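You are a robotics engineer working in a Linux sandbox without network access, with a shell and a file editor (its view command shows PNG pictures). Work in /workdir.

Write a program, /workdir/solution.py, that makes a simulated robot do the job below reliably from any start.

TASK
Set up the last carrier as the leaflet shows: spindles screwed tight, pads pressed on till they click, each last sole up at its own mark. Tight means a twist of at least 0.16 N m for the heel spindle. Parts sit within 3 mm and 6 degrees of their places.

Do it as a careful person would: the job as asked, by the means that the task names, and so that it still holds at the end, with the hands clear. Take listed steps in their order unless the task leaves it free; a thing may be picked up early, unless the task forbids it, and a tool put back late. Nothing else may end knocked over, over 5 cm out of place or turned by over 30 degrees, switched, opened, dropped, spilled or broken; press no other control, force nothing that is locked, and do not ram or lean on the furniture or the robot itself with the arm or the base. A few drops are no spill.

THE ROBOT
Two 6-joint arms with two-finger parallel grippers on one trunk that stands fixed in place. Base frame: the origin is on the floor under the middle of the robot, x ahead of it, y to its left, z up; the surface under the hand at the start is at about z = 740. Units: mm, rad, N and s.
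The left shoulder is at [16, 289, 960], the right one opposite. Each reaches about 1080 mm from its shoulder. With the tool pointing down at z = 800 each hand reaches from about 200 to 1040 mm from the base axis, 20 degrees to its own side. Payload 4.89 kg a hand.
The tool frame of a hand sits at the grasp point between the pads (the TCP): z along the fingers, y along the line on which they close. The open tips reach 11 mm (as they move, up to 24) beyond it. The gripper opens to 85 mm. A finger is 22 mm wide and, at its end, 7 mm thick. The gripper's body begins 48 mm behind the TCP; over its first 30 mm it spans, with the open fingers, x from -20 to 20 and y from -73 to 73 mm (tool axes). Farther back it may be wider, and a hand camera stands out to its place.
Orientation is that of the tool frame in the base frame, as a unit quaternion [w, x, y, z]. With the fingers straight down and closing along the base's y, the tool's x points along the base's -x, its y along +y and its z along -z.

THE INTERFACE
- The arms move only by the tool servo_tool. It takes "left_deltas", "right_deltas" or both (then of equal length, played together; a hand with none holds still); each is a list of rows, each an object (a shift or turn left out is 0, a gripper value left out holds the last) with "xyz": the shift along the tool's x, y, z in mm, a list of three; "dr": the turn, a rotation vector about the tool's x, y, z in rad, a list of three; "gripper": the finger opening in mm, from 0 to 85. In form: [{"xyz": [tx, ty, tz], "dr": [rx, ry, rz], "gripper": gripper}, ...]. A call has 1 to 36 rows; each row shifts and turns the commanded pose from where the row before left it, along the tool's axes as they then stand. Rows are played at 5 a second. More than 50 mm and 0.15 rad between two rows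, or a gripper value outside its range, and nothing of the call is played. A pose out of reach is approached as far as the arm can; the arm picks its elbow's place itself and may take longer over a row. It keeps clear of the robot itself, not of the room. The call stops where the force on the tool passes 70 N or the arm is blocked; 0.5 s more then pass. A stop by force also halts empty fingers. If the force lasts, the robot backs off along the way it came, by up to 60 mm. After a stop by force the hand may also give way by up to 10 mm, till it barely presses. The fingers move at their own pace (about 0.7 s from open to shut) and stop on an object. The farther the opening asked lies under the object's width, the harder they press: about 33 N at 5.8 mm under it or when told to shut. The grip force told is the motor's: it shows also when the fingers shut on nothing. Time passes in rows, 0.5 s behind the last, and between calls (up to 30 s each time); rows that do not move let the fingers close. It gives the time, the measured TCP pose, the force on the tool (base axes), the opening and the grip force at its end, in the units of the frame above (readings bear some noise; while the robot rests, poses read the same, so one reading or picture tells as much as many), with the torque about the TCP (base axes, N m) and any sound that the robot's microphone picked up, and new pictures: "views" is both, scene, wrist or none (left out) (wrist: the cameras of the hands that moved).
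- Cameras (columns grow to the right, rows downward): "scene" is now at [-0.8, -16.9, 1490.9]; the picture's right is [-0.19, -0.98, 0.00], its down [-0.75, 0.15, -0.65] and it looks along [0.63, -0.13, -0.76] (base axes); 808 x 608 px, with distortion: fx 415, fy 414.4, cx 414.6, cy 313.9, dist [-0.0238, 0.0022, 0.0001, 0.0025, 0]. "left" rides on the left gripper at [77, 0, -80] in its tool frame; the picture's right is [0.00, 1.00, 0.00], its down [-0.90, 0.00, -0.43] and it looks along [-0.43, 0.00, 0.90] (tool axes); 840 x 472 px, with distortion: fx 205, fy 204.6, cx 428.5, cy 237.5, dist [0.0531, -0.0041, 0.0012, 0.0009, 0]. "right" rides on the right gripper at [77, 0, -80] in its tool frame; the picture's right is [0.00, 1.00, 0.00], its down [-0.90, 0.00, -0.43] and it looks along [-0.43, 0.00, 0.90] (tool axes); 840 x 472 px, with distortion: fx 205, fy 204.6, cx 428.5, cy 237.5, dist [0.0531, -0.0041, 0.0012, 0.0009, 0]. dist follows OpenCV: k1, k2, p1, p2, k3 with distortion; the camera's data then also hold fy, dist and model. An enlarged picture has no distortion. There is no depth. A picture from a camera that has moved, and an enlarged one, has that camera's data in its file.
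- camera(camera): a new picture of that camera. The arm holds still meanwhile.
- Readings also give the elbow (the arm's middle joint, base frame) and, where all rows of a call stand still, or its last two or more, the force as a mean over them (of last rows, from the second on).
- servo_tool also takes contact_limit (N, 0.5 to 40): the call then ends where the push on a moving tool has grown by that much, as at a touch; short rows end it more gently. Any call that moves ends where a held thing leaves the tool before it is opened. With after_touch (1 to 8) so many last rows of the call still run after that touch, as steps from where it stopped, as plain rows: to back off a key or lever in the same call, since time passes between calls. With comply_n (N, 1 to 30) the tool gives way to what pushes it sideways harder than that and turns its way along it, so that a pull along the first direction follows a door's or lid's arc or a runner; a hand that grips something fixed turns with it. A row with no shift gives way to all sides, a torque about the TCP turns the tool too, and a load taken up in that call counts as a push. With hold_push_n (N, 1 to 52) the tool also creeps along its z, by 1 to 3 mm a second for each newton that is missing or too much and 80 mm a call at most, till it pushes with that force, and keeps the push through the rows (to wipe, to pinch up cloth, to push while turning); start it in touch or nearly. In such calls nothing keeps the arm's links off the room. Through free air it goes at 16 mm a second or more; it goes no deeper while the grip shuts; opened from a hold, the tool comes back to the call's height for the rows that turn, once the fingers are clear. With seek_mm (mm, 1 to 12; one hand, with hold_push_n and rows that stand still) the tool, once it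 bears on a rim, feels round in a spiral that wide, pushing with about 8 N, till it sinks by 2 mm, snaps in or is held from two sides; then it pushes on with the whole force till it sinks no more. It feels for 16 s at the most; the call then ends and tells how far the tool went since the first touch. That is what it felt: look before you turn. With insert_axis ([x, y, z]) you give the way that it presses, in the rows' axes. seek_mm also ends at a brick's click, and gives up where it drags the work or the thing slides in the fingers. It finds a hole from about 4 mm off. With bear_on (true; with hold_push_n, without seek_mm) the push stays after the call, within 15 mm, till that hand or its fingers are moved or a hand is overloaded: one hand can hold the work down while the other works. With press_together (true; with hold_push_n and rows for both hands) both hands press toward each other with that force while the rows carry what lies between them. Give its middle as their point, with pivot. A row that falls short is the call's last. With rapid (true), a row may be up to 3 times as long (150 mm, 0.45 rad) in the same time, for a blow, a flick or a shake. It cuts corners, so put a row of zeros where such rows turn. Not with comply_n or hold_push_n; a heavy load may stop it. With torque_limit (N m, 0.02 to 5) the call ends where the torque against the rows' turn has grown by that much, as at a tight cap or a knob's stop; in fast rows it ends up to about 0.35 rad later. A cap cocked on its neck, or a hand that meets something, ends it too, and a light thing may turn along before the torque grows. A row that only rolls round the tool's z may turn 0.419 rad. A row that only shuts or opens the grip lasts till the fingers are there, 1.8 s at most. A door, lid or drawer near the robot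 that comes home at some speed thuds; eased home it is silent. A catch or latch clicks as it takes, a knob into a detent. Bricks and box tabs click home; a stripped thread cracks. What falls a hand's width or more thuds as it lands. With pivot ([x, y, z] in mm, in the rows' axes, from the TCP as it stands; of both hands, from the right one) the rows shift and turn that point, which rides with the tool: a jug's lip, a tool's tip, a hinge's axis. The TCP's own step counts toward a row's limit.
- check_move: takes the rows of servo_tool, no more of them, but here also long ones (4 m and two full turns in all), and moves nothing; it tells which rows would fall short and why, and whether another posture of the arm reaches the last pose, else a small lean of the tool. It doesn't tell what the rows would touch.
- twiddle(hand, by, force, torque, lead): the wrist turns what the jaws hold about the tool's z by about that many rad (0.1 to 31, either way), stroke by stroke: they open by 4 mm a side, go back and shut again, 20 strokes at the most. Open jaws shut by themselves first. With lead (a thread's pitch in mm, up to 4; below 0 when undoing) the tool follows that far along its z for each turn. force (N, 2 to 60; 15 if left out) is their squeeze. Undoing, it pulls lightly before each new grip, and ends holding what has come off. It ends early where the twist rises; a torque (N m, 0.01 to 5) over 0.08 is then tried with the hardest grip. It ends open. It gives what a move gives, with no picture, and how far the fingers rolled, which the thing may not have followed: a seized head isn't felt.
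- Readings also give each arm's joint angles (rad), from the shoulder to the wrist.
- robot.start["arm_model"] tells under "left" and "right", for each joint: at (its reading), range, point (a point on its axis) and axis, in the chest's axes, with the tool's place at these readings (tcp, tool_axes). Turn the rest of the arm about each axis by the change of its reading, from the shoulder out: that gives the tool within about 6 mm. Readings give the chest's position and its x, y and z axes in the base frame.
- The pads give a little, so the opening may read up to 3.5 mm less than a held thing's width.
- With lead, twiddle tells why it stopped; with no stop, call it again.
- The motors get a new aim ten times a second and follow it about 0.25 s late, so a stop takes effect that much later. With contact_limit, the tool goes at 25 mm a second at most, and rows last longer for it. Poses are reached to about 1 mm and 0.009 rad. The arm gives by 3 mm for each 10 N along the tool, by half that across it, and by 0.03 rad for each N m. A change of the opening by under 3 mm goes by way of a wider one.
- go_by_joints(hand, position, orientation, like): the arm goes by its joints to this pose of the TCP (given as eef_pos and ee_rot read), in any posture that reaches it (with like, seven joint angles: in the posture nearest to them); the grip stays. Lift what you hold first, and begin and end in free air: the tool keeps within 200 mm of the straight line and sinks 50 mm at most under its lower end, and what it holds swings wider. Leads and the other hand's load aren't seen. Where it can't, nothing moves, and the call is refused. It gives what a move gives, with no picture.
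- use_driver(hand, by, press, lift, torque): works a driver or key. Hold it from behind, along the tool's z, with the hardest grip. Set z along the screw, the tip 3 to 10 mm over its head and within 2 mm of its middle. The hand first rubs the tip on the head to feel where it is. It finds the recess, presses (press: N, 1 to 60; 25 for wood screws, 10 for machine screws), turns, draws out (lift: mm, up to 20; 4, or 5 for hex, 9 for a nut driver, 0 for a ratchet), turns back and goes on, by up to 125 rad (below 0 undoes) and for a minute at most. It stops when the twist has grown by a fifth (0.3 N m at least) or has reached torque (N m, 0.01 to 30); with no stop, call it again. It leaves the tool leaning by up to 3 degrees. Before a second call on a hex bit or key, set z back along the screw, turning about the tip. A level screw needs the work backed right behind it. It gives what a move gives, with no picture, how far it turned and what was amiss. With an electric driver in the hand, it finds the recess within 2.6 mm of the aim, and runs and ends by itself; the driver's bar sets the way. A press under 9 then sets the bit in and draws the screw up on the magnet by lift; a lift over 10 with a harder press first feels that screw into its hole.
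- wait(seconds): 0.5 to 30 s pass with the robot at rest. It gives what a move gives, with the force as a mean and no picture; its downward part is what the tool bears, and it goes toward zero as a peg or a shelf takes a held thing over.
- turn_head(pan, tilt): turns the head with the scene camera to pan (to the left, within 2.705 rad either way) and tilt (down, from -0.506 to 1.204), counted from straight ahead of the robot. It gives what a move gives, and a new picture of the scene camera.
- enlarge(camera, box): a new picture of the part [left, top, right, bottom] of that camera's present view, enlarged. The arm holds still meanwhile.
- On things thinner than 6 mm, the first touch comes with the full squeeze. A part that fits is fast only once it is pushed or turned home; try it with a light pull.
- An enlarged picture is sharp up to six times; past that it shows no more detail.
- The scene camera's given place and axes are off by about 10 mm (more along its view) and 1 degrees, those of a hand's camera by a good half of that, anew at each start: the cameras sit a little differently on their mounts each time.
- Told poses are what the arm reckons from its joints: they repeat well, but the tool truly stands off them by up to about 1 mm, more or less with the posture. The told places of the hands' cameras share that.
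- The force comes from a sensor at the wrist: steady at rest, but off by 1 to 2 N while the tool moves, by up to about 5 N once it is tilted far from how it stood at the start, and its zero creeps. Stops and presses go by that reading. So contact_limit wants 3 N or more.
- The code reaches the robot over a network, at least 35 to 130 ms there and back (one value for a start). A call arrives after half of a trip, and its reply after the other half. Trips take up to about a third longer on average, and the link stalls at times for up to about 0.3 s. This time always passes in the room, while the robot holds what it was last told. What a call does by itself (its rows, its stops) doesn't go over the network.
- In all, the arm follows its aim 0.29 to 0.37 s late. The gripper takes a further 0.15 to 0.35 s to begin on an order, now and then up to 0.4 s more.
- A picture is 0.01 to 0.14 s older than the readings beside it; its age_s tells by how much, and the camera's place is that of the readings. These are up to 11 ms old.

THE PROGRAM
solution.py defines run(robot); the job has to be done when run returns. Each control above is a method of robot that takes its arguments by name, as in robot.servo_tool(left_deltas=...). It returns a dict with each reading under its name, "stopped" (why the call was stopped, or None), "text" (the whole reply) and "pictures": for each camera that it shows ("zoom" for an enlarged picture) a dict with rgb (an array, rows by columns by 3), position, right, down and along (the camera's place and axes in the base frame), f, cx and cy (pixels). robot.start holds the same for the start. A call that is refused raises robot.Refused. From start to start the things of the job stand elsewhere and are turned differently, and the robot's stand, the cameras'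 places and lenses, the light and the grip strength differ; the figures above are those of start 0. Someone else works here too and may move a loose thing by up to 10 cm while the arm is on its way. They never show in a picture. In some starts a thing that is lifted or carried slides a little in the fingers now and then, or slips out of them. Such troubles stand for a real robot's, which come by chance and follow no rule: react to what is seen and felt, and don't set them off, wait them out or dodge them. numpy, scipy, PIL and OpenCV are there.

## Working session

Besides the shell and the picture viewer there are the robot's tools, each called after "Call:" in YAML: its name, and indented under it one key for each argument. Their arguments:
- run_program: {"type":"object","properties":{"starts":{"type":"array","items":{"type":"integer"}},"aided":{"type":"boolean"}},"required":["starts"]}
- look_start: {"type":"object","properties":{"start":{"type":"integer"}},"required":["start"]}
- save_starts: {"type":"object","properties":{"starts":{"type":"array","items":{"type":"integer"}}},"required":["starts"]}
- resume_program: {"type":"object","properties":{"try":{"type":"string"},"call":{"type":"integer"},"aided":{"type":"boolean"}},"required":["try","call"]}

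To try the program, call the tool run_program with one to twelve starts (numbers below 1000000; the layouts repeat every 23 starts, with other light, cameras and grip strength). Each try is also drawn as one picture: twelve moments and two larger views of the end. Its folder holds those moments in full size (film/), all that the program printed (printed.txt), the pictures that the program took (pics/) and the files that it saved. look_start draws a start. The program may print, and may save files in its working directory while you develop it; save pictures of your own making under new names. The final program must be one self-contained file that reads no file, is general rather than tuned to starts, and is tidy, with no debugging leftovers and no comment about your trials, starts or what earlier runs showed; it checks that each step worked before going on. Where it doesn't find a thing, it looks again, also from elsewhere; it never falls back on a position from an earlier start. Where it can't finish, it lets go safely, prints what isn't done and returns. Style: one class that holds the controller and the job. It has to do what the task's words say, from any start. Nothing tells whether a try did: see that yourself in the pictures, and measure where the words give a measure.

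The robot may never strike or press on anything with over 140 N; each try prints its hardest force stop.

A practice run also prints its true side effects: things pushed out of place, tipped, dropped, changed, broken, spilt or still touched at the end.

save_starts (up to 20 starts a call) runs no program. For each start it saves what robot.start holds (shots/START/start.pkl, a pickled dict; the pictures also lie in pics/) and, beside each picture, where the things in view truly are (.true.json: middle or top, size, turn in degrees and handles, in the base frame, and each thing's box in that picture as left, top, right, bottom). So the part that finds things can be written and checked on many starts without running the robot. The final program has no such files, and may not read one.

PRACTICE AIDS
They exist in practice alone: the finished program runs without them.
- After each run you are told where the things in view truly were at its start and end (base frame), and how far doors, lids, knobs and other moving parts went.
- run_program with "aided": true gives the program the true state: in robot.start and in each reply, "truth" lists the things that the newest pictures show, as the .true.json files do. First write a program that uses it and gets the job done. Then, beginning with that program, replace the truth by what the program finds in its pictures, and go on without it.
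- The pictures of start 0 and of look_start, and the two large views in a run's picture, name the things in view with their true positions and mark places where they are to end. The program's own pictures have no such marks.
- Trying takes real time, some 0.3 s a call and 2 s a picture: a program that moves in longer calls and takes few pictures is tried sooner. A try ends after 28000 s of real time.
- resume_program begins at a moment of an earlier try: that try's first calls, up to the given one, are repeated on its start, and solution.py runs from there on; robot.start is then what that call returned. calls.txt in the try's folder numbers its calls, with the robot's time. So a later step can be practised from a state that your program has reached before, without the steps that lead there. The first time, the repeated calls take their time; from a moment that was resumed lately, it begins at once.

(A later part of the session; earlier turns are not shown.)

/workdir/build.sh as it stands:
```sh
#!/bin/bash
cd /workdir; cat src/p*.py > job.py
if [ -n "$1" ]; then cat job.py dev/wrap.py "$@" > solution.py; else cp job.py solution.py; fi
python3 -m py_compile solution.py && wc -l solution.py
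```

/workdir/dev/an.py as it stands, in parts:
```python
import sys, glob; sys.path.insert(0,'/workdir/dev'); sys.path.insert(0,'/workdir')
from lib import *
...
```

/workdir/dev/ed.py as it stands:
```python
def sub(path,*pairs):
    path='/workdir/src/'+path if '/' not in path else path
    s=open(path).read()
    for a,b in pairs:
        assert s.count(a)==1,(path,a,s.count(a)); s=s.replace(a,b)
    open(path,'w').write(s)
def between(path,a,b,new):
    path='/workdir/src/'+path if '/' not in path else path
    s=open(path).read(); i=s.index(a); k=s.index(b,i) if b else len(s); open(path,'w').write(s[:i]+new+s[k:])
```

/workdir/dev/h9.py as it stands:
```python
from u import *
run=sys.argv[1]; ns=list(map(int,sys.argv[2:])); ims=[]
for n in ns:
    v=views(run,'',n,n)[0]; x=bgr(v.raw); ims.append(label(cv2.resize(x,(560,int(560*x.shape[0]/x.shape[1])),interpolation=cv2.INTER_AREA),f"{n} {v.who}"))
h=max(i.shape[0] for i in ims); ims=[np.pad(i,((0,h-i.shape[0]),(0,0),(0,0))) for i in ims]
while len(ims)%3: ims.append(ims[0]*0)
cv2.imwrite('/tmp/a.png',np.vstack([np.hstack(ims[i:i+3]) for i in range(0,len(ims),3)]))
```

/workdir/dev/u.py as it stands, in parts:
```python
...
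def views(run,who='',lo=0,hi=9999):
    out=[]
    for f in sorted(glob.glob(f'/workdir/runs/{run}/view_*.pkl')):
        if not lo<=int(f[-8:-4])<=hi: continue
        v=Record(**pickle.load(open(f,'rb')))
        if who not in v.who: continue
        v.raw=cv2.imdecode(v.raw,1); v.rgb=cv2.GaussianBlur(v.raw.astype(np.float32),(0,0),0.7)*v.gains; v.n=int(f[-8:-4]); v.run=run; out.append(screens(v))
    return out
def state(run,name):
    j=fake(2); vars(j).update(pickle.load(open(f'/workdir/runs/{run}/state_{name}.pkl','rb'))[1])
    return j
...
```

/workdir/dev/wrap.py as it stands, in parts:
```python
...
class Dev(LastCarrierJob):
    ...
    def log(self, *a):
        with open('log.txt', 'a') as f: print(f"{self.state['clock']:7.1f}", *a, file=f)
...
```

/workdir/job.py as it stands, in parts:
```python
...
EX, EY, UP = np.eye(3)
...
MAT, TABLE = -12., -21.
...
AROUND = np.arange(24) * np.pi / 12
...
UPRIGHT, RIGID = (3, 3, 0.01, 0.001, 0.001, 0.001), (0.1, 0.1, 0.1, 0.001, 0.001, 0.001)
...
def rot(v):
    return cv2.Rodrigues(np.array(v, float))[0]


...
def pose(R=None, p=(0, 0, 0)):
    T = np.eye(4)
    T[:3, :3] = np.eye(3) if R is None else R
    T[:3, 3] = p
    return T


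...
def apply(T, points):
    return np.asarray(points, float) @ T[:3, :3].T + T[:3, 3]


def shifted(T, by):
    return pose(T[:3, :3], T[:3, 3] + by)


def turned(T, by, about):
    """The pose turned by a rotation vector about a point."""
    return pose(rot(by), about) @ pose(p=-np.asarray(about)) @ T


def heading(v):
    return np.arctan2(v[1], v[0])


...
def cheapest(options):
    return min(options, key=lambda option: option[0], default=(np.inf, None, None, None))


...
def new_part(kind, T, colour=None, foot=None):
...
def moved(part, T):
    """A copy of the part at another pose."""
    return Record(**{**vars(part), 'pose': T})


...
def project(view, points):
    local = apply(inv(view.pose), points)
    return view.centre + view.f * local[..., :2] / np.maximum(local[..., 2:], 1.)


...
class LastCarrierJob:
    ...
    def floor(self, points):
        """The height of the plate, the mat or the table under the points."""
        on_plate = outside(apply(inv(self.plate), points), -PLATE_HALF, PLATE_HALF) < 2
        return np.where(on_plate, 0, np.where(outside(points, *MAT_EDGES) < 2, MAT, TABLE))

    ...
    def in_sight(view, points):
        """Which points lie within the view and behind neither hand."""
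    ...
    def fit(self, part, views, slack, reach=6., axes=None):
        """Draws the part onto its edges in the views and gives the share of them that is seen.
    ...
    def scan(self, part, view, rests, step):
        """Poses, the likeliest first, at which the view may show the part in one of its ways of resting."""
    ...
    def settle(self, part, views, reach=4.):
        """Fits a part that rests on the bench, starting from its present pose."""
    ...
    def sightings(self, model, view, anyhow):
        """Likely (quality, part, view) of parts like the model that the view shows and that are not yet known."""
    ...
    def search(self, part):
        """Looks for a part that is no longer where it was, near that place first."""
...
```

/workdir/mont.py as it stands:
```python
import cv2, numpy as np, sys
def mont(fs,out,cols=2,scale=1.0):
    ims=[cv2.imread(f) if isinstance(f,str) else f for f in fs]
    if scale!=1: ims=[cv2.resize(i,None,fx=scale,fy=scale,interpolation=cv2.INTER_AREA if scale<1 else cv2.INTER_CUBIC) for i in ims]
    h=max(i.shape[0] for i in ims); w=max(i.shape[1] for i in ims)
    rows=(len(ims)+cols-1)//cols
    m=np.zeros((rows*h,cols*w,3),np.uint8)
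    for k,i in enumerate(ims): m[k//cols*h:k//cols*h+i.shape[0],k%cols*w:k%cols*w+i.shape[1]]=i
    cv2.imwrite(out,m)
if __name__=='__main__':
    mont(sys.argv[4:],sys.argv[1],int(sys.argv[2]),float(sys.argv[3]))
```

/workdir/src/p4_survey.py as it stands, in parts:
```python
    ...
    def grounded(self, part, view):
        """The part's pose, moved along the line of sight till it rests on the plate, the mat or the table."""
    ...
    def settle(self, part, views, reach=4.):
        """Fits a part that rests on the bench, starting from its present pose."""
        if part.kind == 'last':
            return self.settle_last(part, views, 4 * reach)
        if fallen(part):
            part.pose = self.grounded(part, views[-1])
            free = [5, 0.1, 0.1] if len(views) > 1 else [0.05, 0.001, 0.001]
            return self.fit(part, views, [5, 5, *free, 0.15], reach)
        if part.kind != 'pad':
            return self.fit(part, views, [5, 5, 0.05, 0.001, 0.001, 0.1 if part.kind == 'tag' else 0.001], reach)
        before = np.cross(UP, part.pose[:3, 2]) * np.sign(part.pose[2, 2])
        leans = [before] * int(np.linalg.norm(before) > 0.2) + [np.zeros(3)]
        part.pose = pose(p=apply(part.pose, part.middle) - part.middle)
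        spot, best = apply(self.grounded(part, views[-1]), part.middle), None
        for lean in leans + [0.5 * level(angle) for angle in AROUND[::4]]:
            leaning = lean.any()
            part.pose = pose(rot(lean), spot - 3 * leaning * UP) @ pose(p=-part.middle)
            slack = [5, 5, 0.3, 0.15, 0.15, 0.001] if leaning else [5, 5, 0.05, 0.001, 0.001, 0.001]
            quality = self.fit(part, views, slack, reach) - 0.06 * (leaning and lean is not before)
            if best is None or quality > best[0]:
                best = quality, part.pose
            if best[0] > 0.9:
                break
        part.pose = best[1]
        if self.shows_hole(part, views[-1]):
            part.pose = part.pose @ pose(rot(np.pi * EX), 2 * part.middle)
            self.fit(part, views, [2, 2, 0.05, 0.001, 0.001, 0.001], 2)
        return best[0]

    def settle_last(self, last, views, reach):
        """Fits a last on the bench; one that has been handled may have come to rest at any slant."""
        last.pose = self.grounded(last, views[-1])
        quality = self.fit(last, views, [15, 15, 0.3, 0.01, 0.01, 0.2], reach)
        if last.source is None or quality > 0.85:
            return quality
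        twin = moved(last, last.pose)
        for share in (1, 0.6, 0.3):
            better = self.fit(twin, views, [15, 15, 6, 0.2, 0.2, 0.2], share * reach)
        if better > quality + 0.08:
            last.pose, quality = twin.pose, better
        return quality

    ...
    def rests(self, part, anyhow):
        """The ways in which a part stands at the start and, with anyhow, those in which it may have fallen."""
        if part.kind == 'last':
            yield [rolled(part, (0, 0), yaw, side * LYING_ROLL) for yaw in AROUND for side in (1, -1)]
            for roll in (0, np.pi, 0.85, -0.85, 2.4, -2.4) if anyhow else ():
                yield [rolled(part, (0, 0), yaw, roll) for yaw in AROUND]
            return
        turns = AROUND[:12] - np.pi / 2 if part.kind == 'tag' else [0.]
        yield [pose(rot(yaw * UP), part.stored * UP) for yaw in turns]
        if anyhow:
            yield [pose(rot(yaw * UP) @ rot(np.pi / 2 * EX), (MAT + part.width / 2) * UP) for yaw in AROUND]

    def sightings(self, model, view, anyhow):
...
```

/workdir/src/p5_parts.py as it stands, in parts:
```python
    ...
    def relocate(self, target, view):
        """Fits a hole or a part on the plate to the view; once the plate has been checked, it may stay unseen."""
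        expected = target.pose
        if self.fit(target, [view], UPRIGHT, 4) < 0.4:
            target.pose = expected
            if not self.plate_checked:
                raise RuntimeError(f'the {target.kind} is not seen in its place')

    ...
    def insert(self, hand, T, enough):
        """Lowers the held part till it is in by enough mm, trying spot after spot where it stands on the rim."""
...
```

```bash
cd /workdir; ./lg 033_start14 328 700 'insert/feel|press|TROUBLE|drop_in/feel|seen_at|SAVED|BORNE|FOUND|relocate|check_hold' | cut -c1-150
```

```text
 sight check_hold post 0.65 in tool [-0.75 0.43 44.88] moved [-0.03 0.43 1.13] [0 -0.01 0]
 sight check_hold post 0.86 in tool [-0.91 0.43 46.64] moved [-0.01 0.44 2.9] [0 -0.01 0]
 fit relocate hole 1.00 [-155.31 78.23 0] moved [0.69 -0.27 0] [0 0 0]
342 drop_in/feel l 13 {4} [-155.5 85.2 58.5] F [0.3 0.1 0.7] w 19.8 22.1 TOUCH5 
344 insert/feel l 8 {9.0} [-155.1 78.9 45.4] F [0.2 0 1.5] w 19.8 21.7
 fit seen_at post 0.78 [-154.77 79 0] moved [0.54 0.77 0] [0 0 0]
SAVED 5 at call 347
 sight check_hold post 0.72 in tool [0.36 0.57 45.1] moved [-0.05 0.57 0.84] [0 0 0]
 sight check_hold post 0.74 in tool [0.35 0.56 45.37] moved [-0.13 0.56 1.11] [0 0 0]
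 fit relocate hole 1.00 [-51.35 78.08 0] moved [0.65 -0.42 0] [0 0 0]
361 drop_in/feel l 13 {4} [-51.9 84.3 57.2] F [0.2 0.3 0.8] w 20.1 21.6 TOUCH6 
363 insert/feel l 8 {9.0} [-49.0 78.4 57.1] F [-0.3 0 1.3] w 20.1 21.9 TOUCH5 
365 insert/feel l 8 {9.0} [-49.6 76.6 57.1] F [0.1 0.2 1.4] w 20.1 21.2 TOUCH5 
367 insert/feel l 8 {9.0} [-48.6 77.4 57.0] F [0.2 0.8 1.4] w 20.1 22.4 TOUCH5 
369 insert/feel l 8 {9.0} [-50.5 78.4 56.4] F [-0.4 0.4 -1.1] w 20.1 21.5 TOUCH5 
371 insert/feel l 8 {9.0} [-47.2 77.9 57.0] F [0 0.5 0.5] w 20.1 21.8 TOUCH5 
373 insert/feel l 8 {9.0} [-49.5 80.4 57.0] F [-0.1 0.1 1.1] w 20.1 22.0 TOUCH5 
375 insert/feel l 8 {9.0} [-48.1 78.8 56.9] F [0.2 0.3 0.8] w 20.1 21.3 TOUCH5 
377 insert/feel l 8 {9.0} [-50.9 78.0 56.4] F [0.4 0.7 1] w 20.1 22.1 TOUCH6 
379 insert/feel l 8 {9.0} [-47.9 76.5 56.8] F [0 0.1 1.2] w 20.1 22.0 TOUCH5 
381 insert/feel l 8 {9.0} [-51.4 76.5 56.4] F [0.3 0.8 0.6] w 20.1 21.9 TOUCH6 
383 insert/feel l 8 {9.0} [-48.7 76.4 56.5] F [0.3 0.3 1] w 20.1 21.9 TOUCH5 
385 insert/feel l 8 {9.0} [-50.6 79.3 56.0] F [-0.2 0.7 1.2] w 20.1 21.8 TOUCH6 
387 insert/feel l 8 {9.0} [-48.5 79.6 56.1] F [-0.3 0.5 1] w 20.1 21.7 TOUCH5 
389 insert/feel l 8 {9.0} [-50.4 75.6 56.1] F [0.2 0.5 0.9] w 20.1 22.2 TOUCH6 
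391 insert/feel l 8 {9.0} [-46.8 79.5 55.8] F [0.1 0.2 0.9] w 20.1 21.5 TOUCH6 
393 insert/feel l 8 {9.0} [-49.1 75.2 55.6] F [-0.1 0.5 0.4] w 20.1 22.1 TOUCH6 
395 insert/feel l 8 {9.0} [-45.9 76.5 55.4] F [-0.1 0.5 0.3] w 20.1 21.6 TOUCH5 
397 insert/feel l 8 {9.0} [-52.8 79.2 54.9] F [-0.1 0.4 -0.2] w 20.1 21.7 TOUCH6 
399 insert/feel l 7 {9.0} [-47.2 75.5 54.5] F [-0.5 0.4 0.3] w 20.1 21.4 TOUCH5 
401 insert/feel l 7 {9.0} [-49.9 77.8 52.8] F [-0.3 0 -1.3] w 19.8 22.0 TOUCH6 
402 press/feel l 7 {15.0} [-49.6 77.7 42.6] F [0 1.1 4.1] w 19.8 22.0
 fit seen_at post 0.26 [-49.59 76.54 0] moved [1.75 -1.54 0] [0 0 0]
TROUBLE Traceback (most recent call last):
 fit seen_at post 0.31 [-50.61 78.11 0] moved [0.74 0.03 0] [0 0 0]
419 BORNE post False [-218.44 -24.63 -2] [-213.98 -24.8 3.91] [0 1 0] 0.36
425 BORNE post False [-47.16 -95.01 10] [-46.28 -95.76 6.53] [-0.99 -0.03 -0.11] 0.29
446 BORNE post False [82.79 -225.24 -2] [84.71 -225.06 -8] [1 0.01 0.03] 0.44
449 BORNE post False [116.34 -246.34 -11] [115.4 -247 -20.22] [1 0 0] 0.34
452 BORNE post False [-183.96 -81.35 10] [-189.22 -79.62 3.54] [-0.01 -1 0] 0.28
455 BORNE post False [-415.2 -219.45 -2] [-414.92 -219.87 -3.2] [1 0.01 0.01] 0.48
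473 BORNE post True [-48.35 92.07 10] [-48.9 93.13 7.08] [0.07 1 -0.04] 0.87
FOUND [-51.55 57.76 8.53] [0.07 1 -0.04]
 sight check_hold post 0.65 in tool [-26.49 -0.23 37.52] moved [-2.06 -0.23 1.01] [0 -0.01 0]
 sight check_hold post 0.66 in tool [-27.27 -0.27 38.07] moved [-2.79 -0.27 1.64] [0 -0.01 0]
 fit relocate hole 0.43 [-48.69 79.22 0] moved [3.31 0.72 0] [0 0 0]
507 drop_in/feel l 13 {4} [-31.0 87.3 51.5] F [-1.7 0.7 -0.9] w 19.8 22.0 TOUCH8 
509 insert/feel l 8 {9.0} [-30.1 82.0 51.5] F [-1.4 -0.2 -1] w 19.8 22.3 TOUCH6 
511 insert/feel l 8 {9.0} [-31.7 81.9 51.5] F [-1.7 0.5 -1.2] w 19.8 21.6 TOUCH6 
513 insert/feel l 8 {9.0} [-30.6 83.0 51.5] F [-1.6 0.4 -1.3] w 19.8 22.1 TOUCH5 
515 insert/feel l 8 {9.0} [-30.6 81.2 51.1] F [-1.6 0.3 -1.6] w 19.8 21.9 TOUCH6 
517 insert/feel l 8 {9.0} [-32 83 51.6] F [-1.5 -0.1 -1.2] w 19.8 22.0 TOUCH6 
519 insert/feel l 8 {9.0} [-31.0 80.6 51.4] F [-1.7 0.7 -1.6] w 19.8 22.2 TOUCH6 
521 insert/feel l 8 {9.0} [-29.3 80.7 51.4] F [-1.9 0.2 -1.7] w 19.8 21.6 TOUCH5 
523 insert/feel l 8 {9.0} [-29.2 83.3 51.5] F [-2.1 0.7 -1.7] w 19.8 21.8 TOUCH5 
525 insert/feel l 8 {9.0} [-32.2 81.2 54.0] F [-1.4 0.7 -2] w 19.8 22.0 TOUCH4 
527 insert/feel l 9 {9.0} [-28.7 81.5 54.2] F [-1.6 0.7 -1.9] w 19.8 22.1 TOUCH5 
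529 insert/feel l 9 {9.0} [-30.5 84.0 54.0] F [-1.5 0.6 -2.1] w 19.8 21.7 TOUCH6 
531 insert/feel l 9 {9.0} [-33.5 82.5 54.2] F [-2.1 0.6 -2] w 19.8 21.8 TOUCH5 
533 insert/feel l 10 {9.0} [-30.5 79.5 54.0] F [-1 -0.3 -1.3] w 19.8 21.2 TOUCH6 
535 insert/feel l 9 {9.0} [-32.5 79.4 54.0] F [-2 0.7 -1.8] w 19.8 21.8 TOUCH5 
537 insert/feel l 9 {9.0} [-32.1 84.4 54.0] F [-1.5 0.3 -1.3] w 19.8 21.4 TOUCH5 
539 insert/feel l 9 {9.0} [-33.3 81.2 54.2] F [-1 -0.3 -1.1] w 19.8 21.1 TOUCH6 
541 insert/feel l 10 {9.0} [-27.9 82.4 54.1] F [-2.1 0.5 -0.3] w 19.8 21.6 TOUCH6 
543 insert/feel l 9 {9.0} [-29.7 84.9 54.0] F [-1.8 0.3 -0.6] w 19.8 21.5 TOUCH5 
545 insert/feel l 9 {9.0} [-28.9 78.9 54.1] F [-1.6 0.1 -0.6] w 19.8 21.7 TOUCH6 
547 insert/feel l 9 {9.0} [-33.4 84.5 54.0] F [-1.7 -0.3 -0.6] w 19.8 21.6 TOUCH5 
549 insert/feel l 10 {9.0} [-27.6 80.1 54.0] F [-1.1 0.5 -1.1] w 19.8 21.8 TOUCH6 
551 insert/feel l 9 {9.0} [-28.1 84.1 54.4] F [-0.9 -0.1 -0.7] w 19.8 22.0 TOUCH6 
553 insert/feel l 10 {9.0} [-31.4 85.8 54.0] F [-1.4 0.6 -2.1] w 19.8 20.9 TOUCH6 
555 insert/feel l 9 {9.0} [-30.9 78.5 54.1] F [-1.6 0.5 -2.2] w 19.8 22.0 TOUCH5 
557 insert/feel l 9 {9.0} [-33.7 79.3 40.5] F [-2.1 -0.7 -1.4] w 19.8 21.9 TOUCH9 
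 fit seen_at post 0.77 [-50.08 79.14 0] moved [-1.38 -0.09 0] [0 0 0]
SAVED 6 at call 560
 sight check_hold post 0.78 in tool [-0.51 0.34 44.76] moved [-0.05 0.35 0.91] [0 0 0]
 sight check_hold post 0.80 in tool [-0.54 0.34 44.74] moved [-0.05 0.34 0.89] [0 0 0]
 fit relocate hole 1.00 [52.84 78.37 0] moved [0.84 -0.13 0] [0 0 0]
574 drop_in/feel l 13 {4} [52.3 85.4 56.5] F [-0.2 -0.5 1.1] w 20.1 21.9 TOUCH6 
576 insert/feel l 9 {9.0} [49.9 75.7 56.5] F [0 0 0.9] w 20.1 22.0 TOUCH5 
578 insert/feel l 8 {9.0} [50.7 77.6 43.8] F [0.1 -0.1 1] w 20.1 21.9 TOUCH8 
 fit seen_at post 0.88 [51.74 78.02 0] moved [-1.11 -0.36 0] [0 0 0]
SAVED 7 at call 581
 sight check_hold post 0.73 in tool [-0.59 0.39 44.99] moved [0.02 0.39 1.04] [0 0 0]
 sight check_hold post 0.74 in tool [-0.6 0.39 44.98] moved [0.02 0.4 1.03] [0 0 0]
 fit relocate hole 1.00 [156.51 78.2 0] moved [0.51 -0.3 0] [0 0 0]
595 drop_in/feel l 13 {4} [156.3 85.1 56.5] F [0 -0.4 0.9] w 20.1 21.9 TOUCH6 
597 insert/feel l 9 {9.0} [155.6 78.5 43.6] F [0.1 -1.1 2.2] w 20.1 22.0
 fit seen_at post 0.87 [156.4 78.19 0] moved [-0.12 -0.01 0] [0 0 0]
SAVED 8 at call 600
```

```bash
cd /workdir && ./build.sh >/dev/null; ./lg 033_start14 405 475 'look' | cut -c1-60 | tr '\n' ';'; grep -h "fit relocate" runs/0[23]*/log.txt | python3 -c "
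import sys,re,numpy as np,collections
d=collections.defaultdict(list)
for l in sys.stdin:
    m=re.search(r'relocate (\w+) ([\d.]+) .* moved \[(.*?)\]',l); d[m.group(1)].append((float(m.group(2)),np.linalg.norm(np.array(m.group(3).split(),float))))
for k,v in d.items():
    v=np.array(v)
    for lo,hi in ((0,.4),(.4,.55),(.55,.7),(.7,.85),(.85,1.1)):
        s=v[(v[:,0]>=lo)&(v[:,0]<hi)]
        if len(s): print(k,lo,len(s),np.percentile(s[:,1],[50,90,100]).round(1))
"; cat > dev/t1.py <<'E'
from u import *
run='033_start14'; j=state(run,'5')
lost=[p for p in j.parts if p.kind=='post' and not p.placed]
lost=min(lost,key=lambda p:-p.pose[0,3]); lost.lost=True
true=np.array([-48.9,93.1,10])
for v in views(run,'view_from_above',412,472):
    if 'borne' in v.who: continue
    if not j.in_sight(v,true[None])[0]: continue
    rests=list(j.rests(lost,True))[1]; hits=j.scan(lost,v,rests,2.)
    d=[np.linalg.norm(project(v,apply(T,lost.middle))-project(v,true))*np.linalg.norm(true-v.pose[:3,3])/v.f for T in hits]
    near=[(i,round(x)) for i,x in enumerate(d) if x<12][:2]
    s=[(round(q,2),apply(p.pose,p.middle).round(),p.pose[:3,2].round(1)) for q,p,_ in j.sightings(lost,v,True) if np.linalg.norm(apply(p.pose,p.middle)-true)<50]
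    print(v.n,v.pose[:3,3].round(),len(hits),near,s)
E
cd dev; python3 t1.py; python3 h9.py 033_start14 405 416 422
```

```text
405 look left confirm/view_of;410 look left follow_plate/view_from_above;413 look left take_stock/view_from_above;416 look left <genexpr>/view_from_above;419 look left borne_out/view_from_above;422 look left <genexpr>/view_from_above;425 look left borne_out/view_from_above;428 look left bench_views/view_from_above;431 look left bench_views/view_from_above;434 look left bench_views/view_from_above;437 look left bench_views/view_from_above;440 look left bench_views/view_from_above;443 look left bench_views/view_from_above;446 look left borne_out/view_from_above;449 look left borne_out/view_from_above;452 look left borne_out/view_from_above;455 look left borne_out/view_from_above;458 look left bench_views/view_from_above;461 look left bench_views/view_from_above;464 look left bench_views/view_from_above;467 look left bench_views/view_from_above;470 look left bench_views/view_from_above;473 look left borne_out/view_from_above;hole 0 1 [1.9 1.9 1.9]
hole 0.4 3 [1.8 3.1 3.4]
hole 0.55 1 [2.1 2.1 2.1]
hole 0.85 254 [0.7 1.2 2.6]
post 0.55 4 [0.8 1.  1. ]
post 0.7 47 [0.6 1.5 2.2]
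post 0.85 65 [0.5 1.2 2.7]
spindle 0.55 102 [0.2 0.8 1.5]
spindle 0.7 185 [0.5 1.  1.2]
413 [-35.  59. 293.] 2895 [(2, 9), (20, 6)] [(np.float64(0.48), array([-51.,  85.,  10.]), array([ 0., -1.,  0.])), (np.float64(0.43), array([-93.,  96.,  10.]), array([-1., -0.,  0.])), (np.float64(0.42), array([-10.,  96.,  10.]), array([-1.,  0., -0.]))]
416 [ 32.  39. 327.] 6186 [(5, 6), (12, 8)] [(np.float64(0.48), array([-47.,  81.,  10.]), array([ 0.2,  1. , -0. ])), (np.float64(0.47), array([-90.,  95.,  10.]), array([-1., -0., -0.])), (np.float64(0.35), array([ 1., 95., 10.]), array([-1.,  0.,  0.]))]
422 [-61. -36. 328.] 3783 [(91, 9), (107, 4)] [(np.float64(0.47), array([-3., 92., 10.]), array([ 1., -0.,  0.])), (np.float64(0.43), array([-85.,  92.,  10.]), array([ 1., -0., -0.])), (np.float64(0.36), array([-50.,  71.,  10.]), array([ 0., -1., -0.]))]
464 [ 29. -85. 386.] 5267 [(7, 2), (28, 8)] [(np.float64(0.88), array([-48.,  92.,  10.]), array([ 0.1,  1. , -0. ])), (np.float64(0.41), array([-89., 119.,  -2.]), array([ 1.,  0., -0.]))]
```

View /tmp/a.png

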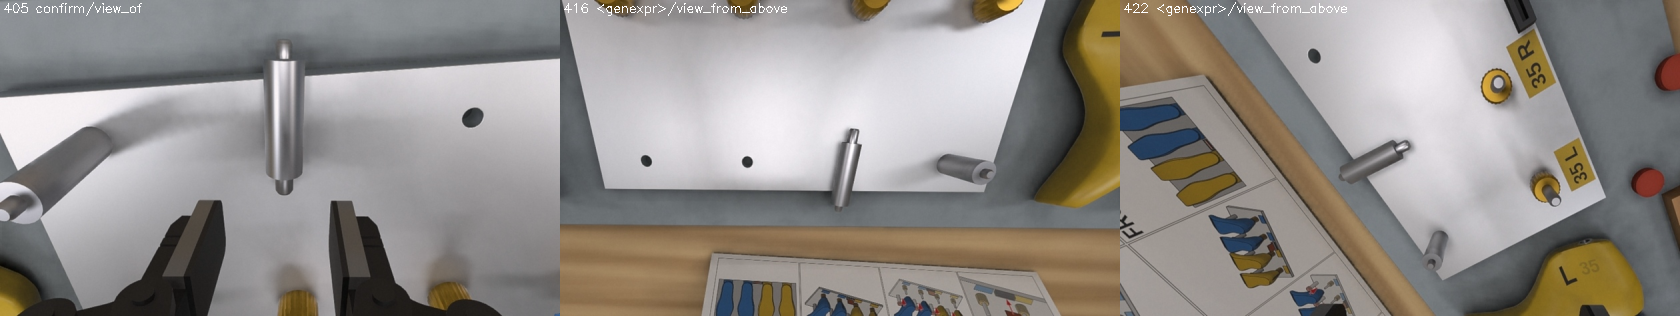

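```bash
cd /workdir && cat > /tmp/e4.py <<'E'
import sys; sys.path.insert(0,'/workdir/dev')
from ed import *
sub('p4_survey.py',("""            part.pose = self.grounded(part, views[-1])
            free = [5, 0.1, 0.1] if len(views) > 1 else [0.05, 0.001, 0.001]
            return self.fit(part, views, [5, 5, *free, 0.15], reach)
""","""            return self.settle_fallen(part, views, reach)
"""),
('''    def settle_last(self''','''    def settle_fallen(self, part, views, reach):
        """Fits a part that lies on its side, from several places along its axis; a post either way round."""
        start, fits = self.grounded(part, views[-1]), []
        slack = [5, 5, *([5, 0.1, 0.1] if len(views) > 1 else [0.05, 0.001, 0.001]), 0.15]
        ends = [start] + [turned(start, np.pi * UP, apply(start, part.profile[1][1] / 2 * UP))] * (part.kind == 'post')
        for slide in (0, 9, -9, 18, -18):
            twins = [moved(part, shifted(T, slide * start[:3, 2])) for T in ends]
            fits += [(-self.fit(twin, views, slack, reach), twin.pose) for twin in twins]
            cost, part.pose = cheapest(fits)
            if not 0.3 < -cost < 0.75:
                break
        return -cost

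    def settle_last(self'''))
sub('p5_parts.py',("""        if self.fit(target, [view], UPRIGHT, 4) < 0.4:
""","""        if self.fit(target, [view], UPRIGHT, 4) < (0.7 if target.kind == 'hole' else 0.4):
"""))
E
python3 /tmp/e4.py; ./build.sh; cat > dev/t1.py <<'E'
from u import *
import time
for run,st,true,ns in (('033_start14','5',[-48.9,93.1,10],(413,416,422,464,473)),('031_start14','7',[-180,100,10],(504,507,510,513,516,519,537,564,634))):
    j=state(run,st); true=np.array(true,float)
    lost=[p for p in j.parts if p.kind=='post' and not p.placed]
    lost=min(lost,key=lambda p:-p.pose[0,3]); lost.lost=True
    for n in ns:
        v=views(run,'',n,n)[0]; t=time.time()
        al=sorted(j.sightings(lost,v,True),key=lambda s:-s[0])
        print(v.n,f'{time.time()-t:.1f}s',' | '.join(f"{q:.2f} {apply(p.pose,p.middle).round()} {p.pose[:3,2].round(1)}" for q,p,_ in al[:3]))
E
cd dev; python3 t1.py
```

```text
2180 solution.py
413 19.1s 0.54 [-159.  -90.   10.] [ 1. -0. -0.] | 0.53 [-79. -90.  10.] [-1.  0.  0.] | 0.48 [-51.  85.  10.] [ 0. -1.  0.]
416 29.8s 0.61 [-46.  85.  10.] [-0.2 -1.  -0. ] | 0.56 [-218.  -34.   -2.] [-0.  1. -0.] | 0.49 [-82.  95.  10.] [1. 0. 0.]
422 26.4s 0.76 [-48.  94.  10.] [0.1 1.  0. ] | 0.56 [-47. -95.  10.] [-1. -0.  0.] | 0.48 [-11.  92.  10.] [-1.  0. -0.]
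464 30.5s 0.88 [-48.  92.  10.] [ 0.1  1.  -0. ] | 0.70 [-187.  -71.   10.] [-0.  1.  0.] | 0.59 [-218.  -31.   -2.] [-0. -1.  0.]
473 9.3s 0.51 [-45.  85.  10.] [ 0. -1. -0.] | 0.40 [ 52. 161. -11.] [-1. -0. -0.] | 0.39 [ -7. 118.  -2.] [ 1. -0.  0.]
504 8.9s 0.69 [-74. 163. -11.] [-1.  0. -0.] | 0.57 [-191.   77.   10.] [-0. -1. -0.] | 0.45 [-132.  106.   10.] [ 1.  0. -0.]
507 26.3s 0.56 [-189.   70.   10.] [-0. -1. -0.] | 0.52 [102. -90.  10.] [-1. -0. -0.] | 0.50 [-110.  -90.   10.] [-1.  0.  0.]
510 5.6s 0.44 [-186.  101.   10.] [0.1 1.  0. ] | 0.43 [-85. 117.  -2.] [1. 0. 0.] | 0.42 [-128.   97.   10.] [ 1. -0.  0.]
513 18.4s 0.59 [-194.   63.   10.] [-0. -1. -0.] | 0.52 [-355. -180.   -2.] [ 1. -0. -0.] | 0.49 [-216.  134.   -2.] [-1. -0.  0.]
516 5.8s 0.50 [-189.   67.   10.] [-0. -1. -0.] | 0.41 [-135.  118.   -2.] [1. 0. 0.] | 0.39 [-216.   37.   -2.] [0. 1. 0.]
519 18.6s 0.76 [-183.   95.   10.] [0. 1. 0.] | 0.54 [-169.  -95.   10.] [ 1.  0. -0.] | 0.54 [-195.  -52.   44.] [0. 0. 1.]
537 6.0s 0.68 [-79. 162. -11.] [ 1. -0.  0.] | 0.65 [-89. 162. -11.] [-1. -0. -0.] | 0.56 [-189.   27.   10.] [ 0. -1.  0.]
564 6.3s 0.60 [-202.   71.   10.] [0. 1. 0.] | 0.56 [-339.    0.   -2.] [-0.1 -1.   0. ] | 0.45 [-135.   97.   10.] [-1. -0.  0.]
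634 5.6s 0.41 [-94.  94.  10.] [-1.  0. -0.] | 0.40 [-216.   39.   -2.] [0. 1. 0.] | 0.40 [-216.   41.   -2.] [0. 1. 0.]
```

```bash
cd /workdir && cat > /tmp/e5.py <<'E'
import sys; sys.path.insert(0,'/workdir/dev')
from ed import *
sub('p4_survey.py',("""            yield [pose(rot(yaw * UP) @ rot(np.pi / 2 * EX), (MAT + part.width / 2) * UP) for yaw in AROUND]
""","""            turns = AROUND / 2 if part.kind == 'post' else AROUND
            yield [pose(rot(yaw * UP) @ rot(np.pi / 2 * EX), (MAT + part.width / 2) * UP) for yaw in turns]
"""))
between('p4_survey.py','    def settle_fallen(','    def settle_last(','''    def settle_fallen(self, part, views, reach):
        """Fits a part that lies on its side; a post, whose ends are much alike, either way round."""
        slack = [5, 5, *([5, 0.1, 0.1] if len(views) > 1 else [0.05, 0.001, 0.001]), 0.15]
        part.pose = self.grounded(part, views[-1])
        quality = self.fit(part, views, slack, reach)
        if part.kind == 'post' and quality > 0.35:
            twin = moved(part, turned(part.pose, np.pi * UP, apply(part.pose, part.profile[1][1] / 2 * UP)))
            cost, part.pose = cheapest([(-quality, part.pose), (-self.fit(twin, views, slack, reach), twin.pose)])
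            return -cost
        return quality

''')
E
python3 /tmp/e5.py; ./build.sh; cd dev; python3 t1.py
```

```text
2179 solution.py
413 11.0s 0.54 [-125. -120.   -2.] [ 1.  0. -0.] | 0.48 [-51.  85.  10.] [ 0. -1.  0.] | 0.44 [-217.  -33.   -2.] [-0.  1. -0.]
416 20.5s 0.59 [-49.  74.  10.] [-0.1 -1.  -0. ] | 0.54 [-218.  -21.   -2.] [ 0.  1. -0.] | 0.40 [-218.   44.   -2.] [-0.  1. -0.]
422 16.5s 0.85 [-48.  93.  10.] [ 0.1  1.  -0. ] | 0.56 [-47. -95.  10.] [-1. -0.  0.] | 0.48 [-11.  92.  10.] [-1.  0. -0.]
464 19.2s 0.78 [-48.  94.  10.] [ 0.1  1.  -0. ] | 0.69 [-187.  -79.   10.] [ 0. -1. -0.] | 0.54 [-131.  -88.   44.] [ 0. -0.  1.]
473 5.0s 0.57 [-46.  86.  10.] [-0.2 -1.  -0. ] | 0.42 [-44.  51.  10.] [-0. -1.  0.] | 0.38 [ 50. 118.  -2.] [-1. -0.  0.]
504 5.3s 0.61 [-63. 163. -11.] [-1. -0.  0.] | 0.57 [-191.   77.   10.] [-0. -1. -0.] | 0.39 [-126.  106.   10.] [ 1.  0. -0.]
507 18.1s 0.61 [-178.   88.   10.] [-0.2 -1.   0. ] | 0.44 [-127.   96.   10.] [ 1. -0.  0.] | 0.41 [29. 96. 10.] [-1. -0. -0.]
510 6.1s 0.63 [-176.   96.   10.] [ 0.1  1.  -0. ] | 0.47 [-188.   32.   10.] [ 0.  1. -0.] | 0.43 [-85. 117.  -2.] [1. 0. 0.]
513 18.0s 0.59 [-194.   63.   10.] [-0. -1. -0.] | 0.48 [-350. -180.   -2.] [ 1. -0.  0.] | 0.45 [-137.  162.  -11.] [-1.  0. -0.]
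516 5.5s 0.50 [-189.   67.   10.] [-0. -1. -0.] | 0.45 [-175.  123.   -2.] [0.1 1.  0. ] | 0.39 [-98.  94.  10.] [-1. -0.  0.]
519 19.4s 0.70 [-183.   79.   10.] [ 0. -1. -0.] | 0.54 [-195.  -52.   44.] [0. 0. 1.] | 0.44 [-138.  -95.   10.] [-1.  0.  0.]
537 5.9s 0.70 [-72. 162. -11.] [1. 0. 0.] | 0.56 [-189.   27.   10.] [ 0. -1.  0.] | 0.55 [-172.  162.  -11.] [ 1.  0. -0.]
564 5.5s 0.62 [-198.   74.   10.] [ 0. -1. -0.] | 0.45 [-135.   97.   10.] [-1.  0.  0.] | 0.34 [-214.   40.   -2.] [-0. -1. -0.]
634 5.8s 0.39 [-85.  94.  10.] [ 1. -0.  0.] | 0.38 [-216.   31.   -2.] [0. 1. 0.] | 0.37 [-136.   94.   10.] [ 1. -0.  0.]
```

```bash
cd /workdir && cat > dev/t2.py <<'E'
from u import *
import time,re
def thorough(j,part,view):
    start=j.grounded(part,view); axis=start[:3,2]; mid=apply(start,part.middle); fits=[]
    for along,aside,turn in itertools.product((0,-12,12,-24,24),(0,-5,5),(0,)):
        twin=moved(part,turned(shifted(start,along*axis+aside*np.cross(UP,axis)),turn*UP,mid))
        fits.append((-j.settle(twin,[view]),twin.pose))
    return cheapest(fits)
for run,st,lo,hi in (('033_start14','5',0,999),('031_start14','7',0,640))[int(sys.argv[1]):][:1]:
    j=state(run,st); part=new_part('post',np.eye(4))
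    rows=[l for l in open(f'/workdir/runs/{run}/log.txt') if 'BORNE post' in l]
    if run[:3]=='033': rows+=['1 473 BORNE post X [-46 86 10] [0 0 0] [-0.2 -1 0] 0','1 416 BORNE post X [-49 74 10] [0 0 0] [-0.1 -1 0] 0','1 413 BORNE post X [-51 85 10] [0 0 0] [0 -1 0] 0']
    for l in rows:
        n=int(l.split()[1]); a,b,ax=[np.array(x.split(),float) for x in re.findall(r'\[(.*?)\]',l)]
        if not lo<=n<=hi or abs(ax[2])>.5: continue
        v=views(run,'',n,n)[0]; t=time.time()
        R=rot((heading(ax)+np.pi/2)*UP)@rot(np.pi/2*EX); part.pose=pose(R,a-R@part.middle)
        c,T=thorough(j,part,v); print(n,f'{time.time()-t:.1f}s',a.round(),l.split()[-1],'->',f'{-c:.2f}',apply(T,part.middle).round(),T[:3,2].round(1),flush=True)
E
cd dev; python3 t2.py 0 > /tmp/o1 & cd /workdir/dev; python3 t2.py 1 > /tmp/o2; wait; cat /tmp/o1 /tmp/o2
```

```text
419 0.3s [-218.  -25.   -2.] 0.36 -> 0.43 [-216.  -48.   -2.] [0. 1. 0.]
425 0.4s [-47. -95.  10.] 0.29 -> 0.74 [ -23. -100.   10.] [-1. -0.  0.]
446 0.4s [  83. -225.   -2.] 0.44 -> 0.45 [  60. -222.   -2.] [1. 0. 0.]
449 0.4s [ 116. -246.  -11.] 0.34 -> 0.50 [  93. -243.  -11.] [ 1. -0.  0.]
452 0.3s [-184.  -81.   10.] 0.28 -> 0.46 [-189.  -80.   10.] [-0. -1.  0.]
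455 0.4s [-415. -219.   -2.] 0.48 -> 0.74 [-403. -215.   -2.] [ 1.  0. -0.]
473 0.4s [-48.  92.  10.] 0.87 -> 0.83 [-48.  92.  10.] [ 0.1  1.  -0. ]
473 0.4s [-46.  86.  10.] 0 -> 0.64 [-49.  82.  10.] [0.1 1.  0. ]
416 0.4s [-49.  74.  10.] 0 -> 0.73 [-47.  93.  10.] [ 0.1  1.  -0. ]
413 0.4s [-51.  85.  10.] 0 -> 0.84 [-48.  92.  10.] [0.1 1.  0. ]
379 0.4s [-156.   93.   10.] 0.78 -> 0.78 [-156.   93.   10.] [-0.  1. -0.]
436 0.4s [-5. 94. 10.] 0.57 -> 0.84 [-3. 96. 10.] [ 0.2 -1.  -0. ]
510 0.3s [-189.   96.   10.] 0.40 -> 0.48 [-187.   88.   10.] [-0.1 -1.  -0. ]
516 0.3s [-194.   63.   10.] 0.29 -> 0.51 [-189.   67.   10.] [-0. -1. -0.]
537 0.4s [-183.   79.   10.] 0.34 -> 0.68 [-179.   96.   10.] [ 0.  1. -0.]
540 0.3s [  83. -226.   -2.] 0.43 -> 0.46 [  60. -223.   -2.] [ 1.  0. -0.]
543 0.3s [ -84. -224.   -2.] 0.42 -> 0.41 [ -74. -222.   -2.] [1. 0. 0.]
546 0.4s [ 218. -225.   -2.] 0.47 -> 0.44 [ 224. -223.   -2.] [ 1. -0.  0.]
564 0.4s [-205.   66.   10.] 0.49 -> 0.70 [-202.   79.   10.] [0. 1. 0.]
567 0.4s [ 377. -215.   -2.] 0.30 -> 0.45 [ 400. -223.   -2.] [-1.  0. -0.]
570 0.3s [-369. -214.   -2.] 0.24 -> 0.50 [-394. -216.   -2.] [1. 0. 0.]
573 0.2s [-187.  -79.   10.] 0.23 -> 0.24 [-189.  -79.   10.] [ 0. -1.  0.]
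591 0.4s [ 104. -225.   -2.] 0.40 -> 0.42 [ 104. -223.   -2.] [-1. -0.  0.]
594 0.3s [-199.  -78.   10.] 0.17 -> 0.40 [-190.  -71.   10.] [ 0.  1. -0.]
600 0.4s [ -33. -225.   -2.] 0.38 -> 0.44 [  -9. -223.   -2.] [ 1. -0.  0.]
615 0.4s [-280.  222.  -11.] 0.45 -> 0.55 [-250.  218.  -11.] [ 1.  -0.1 -0. ]
618 0.4s [-206.   84.   10.] 0.36 -> 0.55 [-204.   54.   10.] [-0. -1. -0.]
634 0.4s [-190.   67.   10.] 0.49 -> 0.49 [-189.   67.   10.] [-0. -1. -0.]
640 0.4s [-193.   66.   10.] 0.35 -> 0.52 [-189.   67.   10.] [-0. -1. -0.]
```

```bash
cd /workdir && cat > dev/t2.py <<'E'
from u import *
import time,re
def thorough(j,part,vs):
    start=part.pose; axis=start[:3,2]; mid=apply(start,part.middle); fits=[]
    for along,aside,turn in itertools.product((0,-12,12,-24,24),(0,-5,5),(0,-.12,.12)):
        twin=moved(part,turned(shifted(start,along*axis+aside*np.cross(UP,axis)),turn*UP,mid))
        fits.append((-j.settle(twin,vs),twin.pose))
    return cheapest(fits)
for run,st,lo,hi in (('033_start14','5',0,999),('031_start14','7',0,750))[int(sys.argv[1]):][:1]:
    j=state(run,st); part=new_part('post',np.eye(4))
    rows=[l for l in open(f'/workdir/runs/{run}/log.txt') if 'BORNE post' in l]
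    if run[:3]=='033': rows+=['1 473 BORNE post X [-46 86 10] [0 0 0] [-0.2 -1 0] 0','1 473 BORNE post X [-49 74 10] [0 0 0] [-0.1 -1 0] 0','1 473 BORNE post X [-51 85 10] [0 0 0] [0 -1 0] 0']
    for l in rows:
        n=int(l.split()[1]); a,b,ax=[np.array(x.split(),float) for x in re.findall(r'\[(.*?)\]',l)]
        if not lo<=n<=hi or abs(ax[2])>.5: continue
        v=views(run,'',n,n)[0]
        R=rot((heading(ax)+np.pi/2)*UP)@rot(np.pi/2*EX); part.pose=pose(R,a-R@part.middle)
        far=[w for w in views(run,'view_from_above',n-(60 if 'X' in l else 30),n) if 'borne' not in w.who]
        far=far[2] if 'X' in l else max(far,key=lambda w:j.fit(moved(part,part.pose),[w],RIGID,2)); t=time.time()
        c,T=thorough(j,part,[far,v]); m=apply(T,part.middle); print(n,far.n,f'{time.time()-t:.1f}s',a.round(),l.split()[-1],'->',f'{-c:.2f} close {j.fit(moved(part,T),[v],RIGID,2):.2f}',m.round(),'over floor',round(m[2]-j.floor(m)),T[:3,2].round(1),flush=True)
E
cd dev; python3 t2.py 0 > /tmp/o1 & cd /workdir/dev; python3 t2.py 1 > /tmp/o2; wait; cat /tmp/o1 /tmp/o2
```

```text
419 416 2.3s [-218.  -25.   -2.] 0.36 -> 0.50 close 0.45 [-214.  -48.    3.] over floor 15 [0. 1. 0.]
425 422 2.5s [-47. -95.  10.] 0.29 -> 0.61 close 0.64 [-24. -97.   7.] over floor 7 [-1.   0.1 -0.1]
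446 440 2.1s [  83. -225.   -2.] 0.44 -> 0.53 close 0.48 [  59. -225.   -8.] over floor 13 [1. 0. 0.]
449 437 1.6s [ 116. -246.  -11.] 0.34 -> 0.42 close 0.22 [ 129. -246.   -5.] over floor 16 [ 1. -0.  0.]
452 437 1.8s [-184.  -81.   10.] 0.28 -> 0.54 close 0.40 [-196.  -71.   -4.] over floor -4 [0.  1.  0.1]
455 434 3.0s [-415. -219.   -2.] 0.48 -> 0.68 close 0.72 [-422. -218.    3.] over floor 15 [-1. -0.  0.]
473 464 2.7s [-48.  92.  10.] 0.87 -> 0.86 close 0.87 [-49.  93.   7.] over floor 7 [ 0.1  1.  -0. ]
473 422 2.6s [-46.  86.  10.] 0 -> 0.86 close 0.80 [-48.  93.   9.] over floor 9 [ 0.1  1.  -0. ]
473 422 2.7s [-49.  74.  10.] 0 -> 0.85 close 0.84 [-48.  93.   9.] over floor 9 [ 0.1  1.  -0. ]
473 422 2.6s [-51.  85.  10.] 0 -> 0.86 close 0.79 [-48.  93.   9.] over floor 9 [ 0.1  1.  -0. ]
379 370 3.1s [-156.   93.   10.] 0.78 -> 0.87 close 0.85 [-157.   94.    6.] over floor 6 [-0.  1. -0.]
436 433 2.5s [-5. 94. 10.] 0.57 -> 0.82 close 0.82 [-2. 96.  8.] over floor 8 [ 0.2 -1.  -0. ]
510 507 1.9s [-189.   96.   10.] 0.40 -> 0.46 close 0.41 [-191.   84.    4.] over floor 4 [-0.  1. -0.]
516 513 2.0s [-194.   63.   10.] 0.29 -> 0.45 close 0.50 [-192.  100.    3.] over floor 3 [0.1 1.  0.1]
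537 519 2.9s [-183.   79.   10.] 0.34 -> 0.77 close 0.75 [-181.   98.    5.] over floor 5 [ 0.  1. -0.]
540 531 2.5s [  83. -226.   -2.] 0.43 -> 0.53 close 0.47 [  49. -226.  -11.] over floor 10 [-1. -0.  0.]
543 522 2.3s [ -84. -224.   -2.] 0.42 -> 0.56 close 0.45 [ -83. -224.   -7.] over floor 14 [-1. -0.  0.]
546 531 2.3s [ 218. -225.   -2.] 0.47 -> 0.55 close 0.42 [ 226. -226.   -9.] over floor 12 [1. 0. 0.]
564 549 3.2s [-205.   66.   10.] 0.49 -> 0.68 close 0.59 [-204.   72.   14.] over floor 14 [ 0.  1. -0.]
567 561 2.3s [ 377. -215.   -2.] 0.30 -> 0.51 close 0.30 [ 378. -211.    5.] over floor 17 [-1. -0. -0.]
570 549 2.1s [-369. -214.   -2.] 0.24 -> 0.62 close 0.49 [-379. -220.  -12.] over floor 0 [-1.  0.  0.]
573 555 1.7s [-187.  -79.   10.] 0.23 -> 0.50 close 0.27 [-184.  -79.   14.] over floor 14 [ 0.1 -1.   0.1]
591 582 2.1s [ 104. -225.   -2.] 0.40 -> 0.57 close 0.46 [ 106. -226.   -9.] over floor 12 [-1. -0.  0.]
594 576 1.6s [-199.  -78.   10.] 0.17 -> 0.51 close 0.40 [-193.  -80.    1.] over floor 1 [ 0. -1.  0.]
600 582 1.8s [ -33. -225.   -2.] 0.38 -> 0.52 close 0.40 [ -17. -226.  -11.] over floor 10 [-1. -0. -0.]
615 603 3.0s [-280.  222.  -11.] 0.45 -> 0.56 close 0.46 [-273.  220.  -13.] over floor 8 [ 1.  -0.1  0. ]
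618 603 2.7s [-206.   84.   10.] 0.36 -> 0.52 close 0.40 [-203.   84.    1.] over floor 1 [0.  1.  0.1]
634 631 2.2s [-190.   67.   10.] 0.49 -> 0.76 close 0.72 [-181.   98.    3.] over floor 3 [0.1 1.  0. ]
640 637 2.2s [-193.   66.   10.] 0.35 -> 0.46 close 0.54 [-192.   92.    4.] over floor 4 [-0.  -1.  -0.1]
661 646 2.6s [-427. -209.   -2.] 0.17 -> 0.52 close 0.51 [-395. -208.   14.] over floor 26 [1. 0. 0.]
664 649 1.9s [184. -81.  10.] 0.20 -> 0.51 close 0.21 [183. -80.  11.] over floor 11 [-0.1 -1.   0.1]
667 646 1.9s [ -84. -224.   -2.] 0.45 -> 0.57 close 0.45 [ -83. -224.   -3.] over floor 9 [-1.  0.  0.]
670 649 1.7s [ -94. -246.  -11.] 0.35 -> 0.50 close 0.36 [ -93. -247.  -20.] over floor 1 [ 1. -0.  0.]
688 673 2.5s [-205.   67.   10.] 0.50 -> 0.67 close 0.58 [-203.   74.   13.] over floor 13 [-0.  1.  0.]
691 685 2.2s [ 377. -216.   -2.] 0.39 -> 0.57 close 0.40 [ 375. -219.   -7.] over floor 5 [-1.  0.  0.]
694 673 1.9s [-378. -214.   -2.] 0.31 -> 0.56 close 0.49 [-396. -221.  -13.] over floor -1 [1. 0. 0.]
697 679 1.8s [-187.  -79.   10.] 0.17 -> 0.50 close 0.29 [-185.  -79.   13.] over floor 13 [ 0. -1.  0.]
715 700 1.8s [-199.  -79.   10.] 0.09 -> 0.52 close 0.44 [-193.  -72.    1.] over floor 1 [-0.  1. -0.]
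718 706 2.0s [ -48. -225.   -2.] 0.38 -> 0.57 close 0.47 [ -15. -226.  -10.] over floor 11 [ 1. -0. -0.]
721 706 1.9s [  -4. -225.   -2.] 0.37 -> 0.52 close 0.38 [  -5. -226.  -10.] over floor 11 [1. 0. 0.]
724 700 2.1s [-441. -218.   -2.] 0.58 -> 0.59 close 0.64 [-408. -223.  -17.] over floor -5 [1. 0. 0.]
739 727 2.3s [-207.   73.   10.] 0.40 -> 0.59 close 0.51 [-196.   80.   -8.] over floor -8 [ 0.  1. -0.]
742 727 2.4s [-270.  222.  -11.] 0.44 -> 0.56 close 0.49 [-273.  219.   -2.] over floor 19 [ 1.  -0.3 -0.1]
745 730 2.4s [-192.   87.   10.] 0.30 -> 0.53 close 0.61 [-185.   91.    4.] over floor 4 [-0. -1.  0.]
748 727 1.9s [-471.   43.   -2.] 0.35 -> 0.45 close 0.33 [-472.   43.  -12.] over floor 9 [-0.  1. -0.]
```

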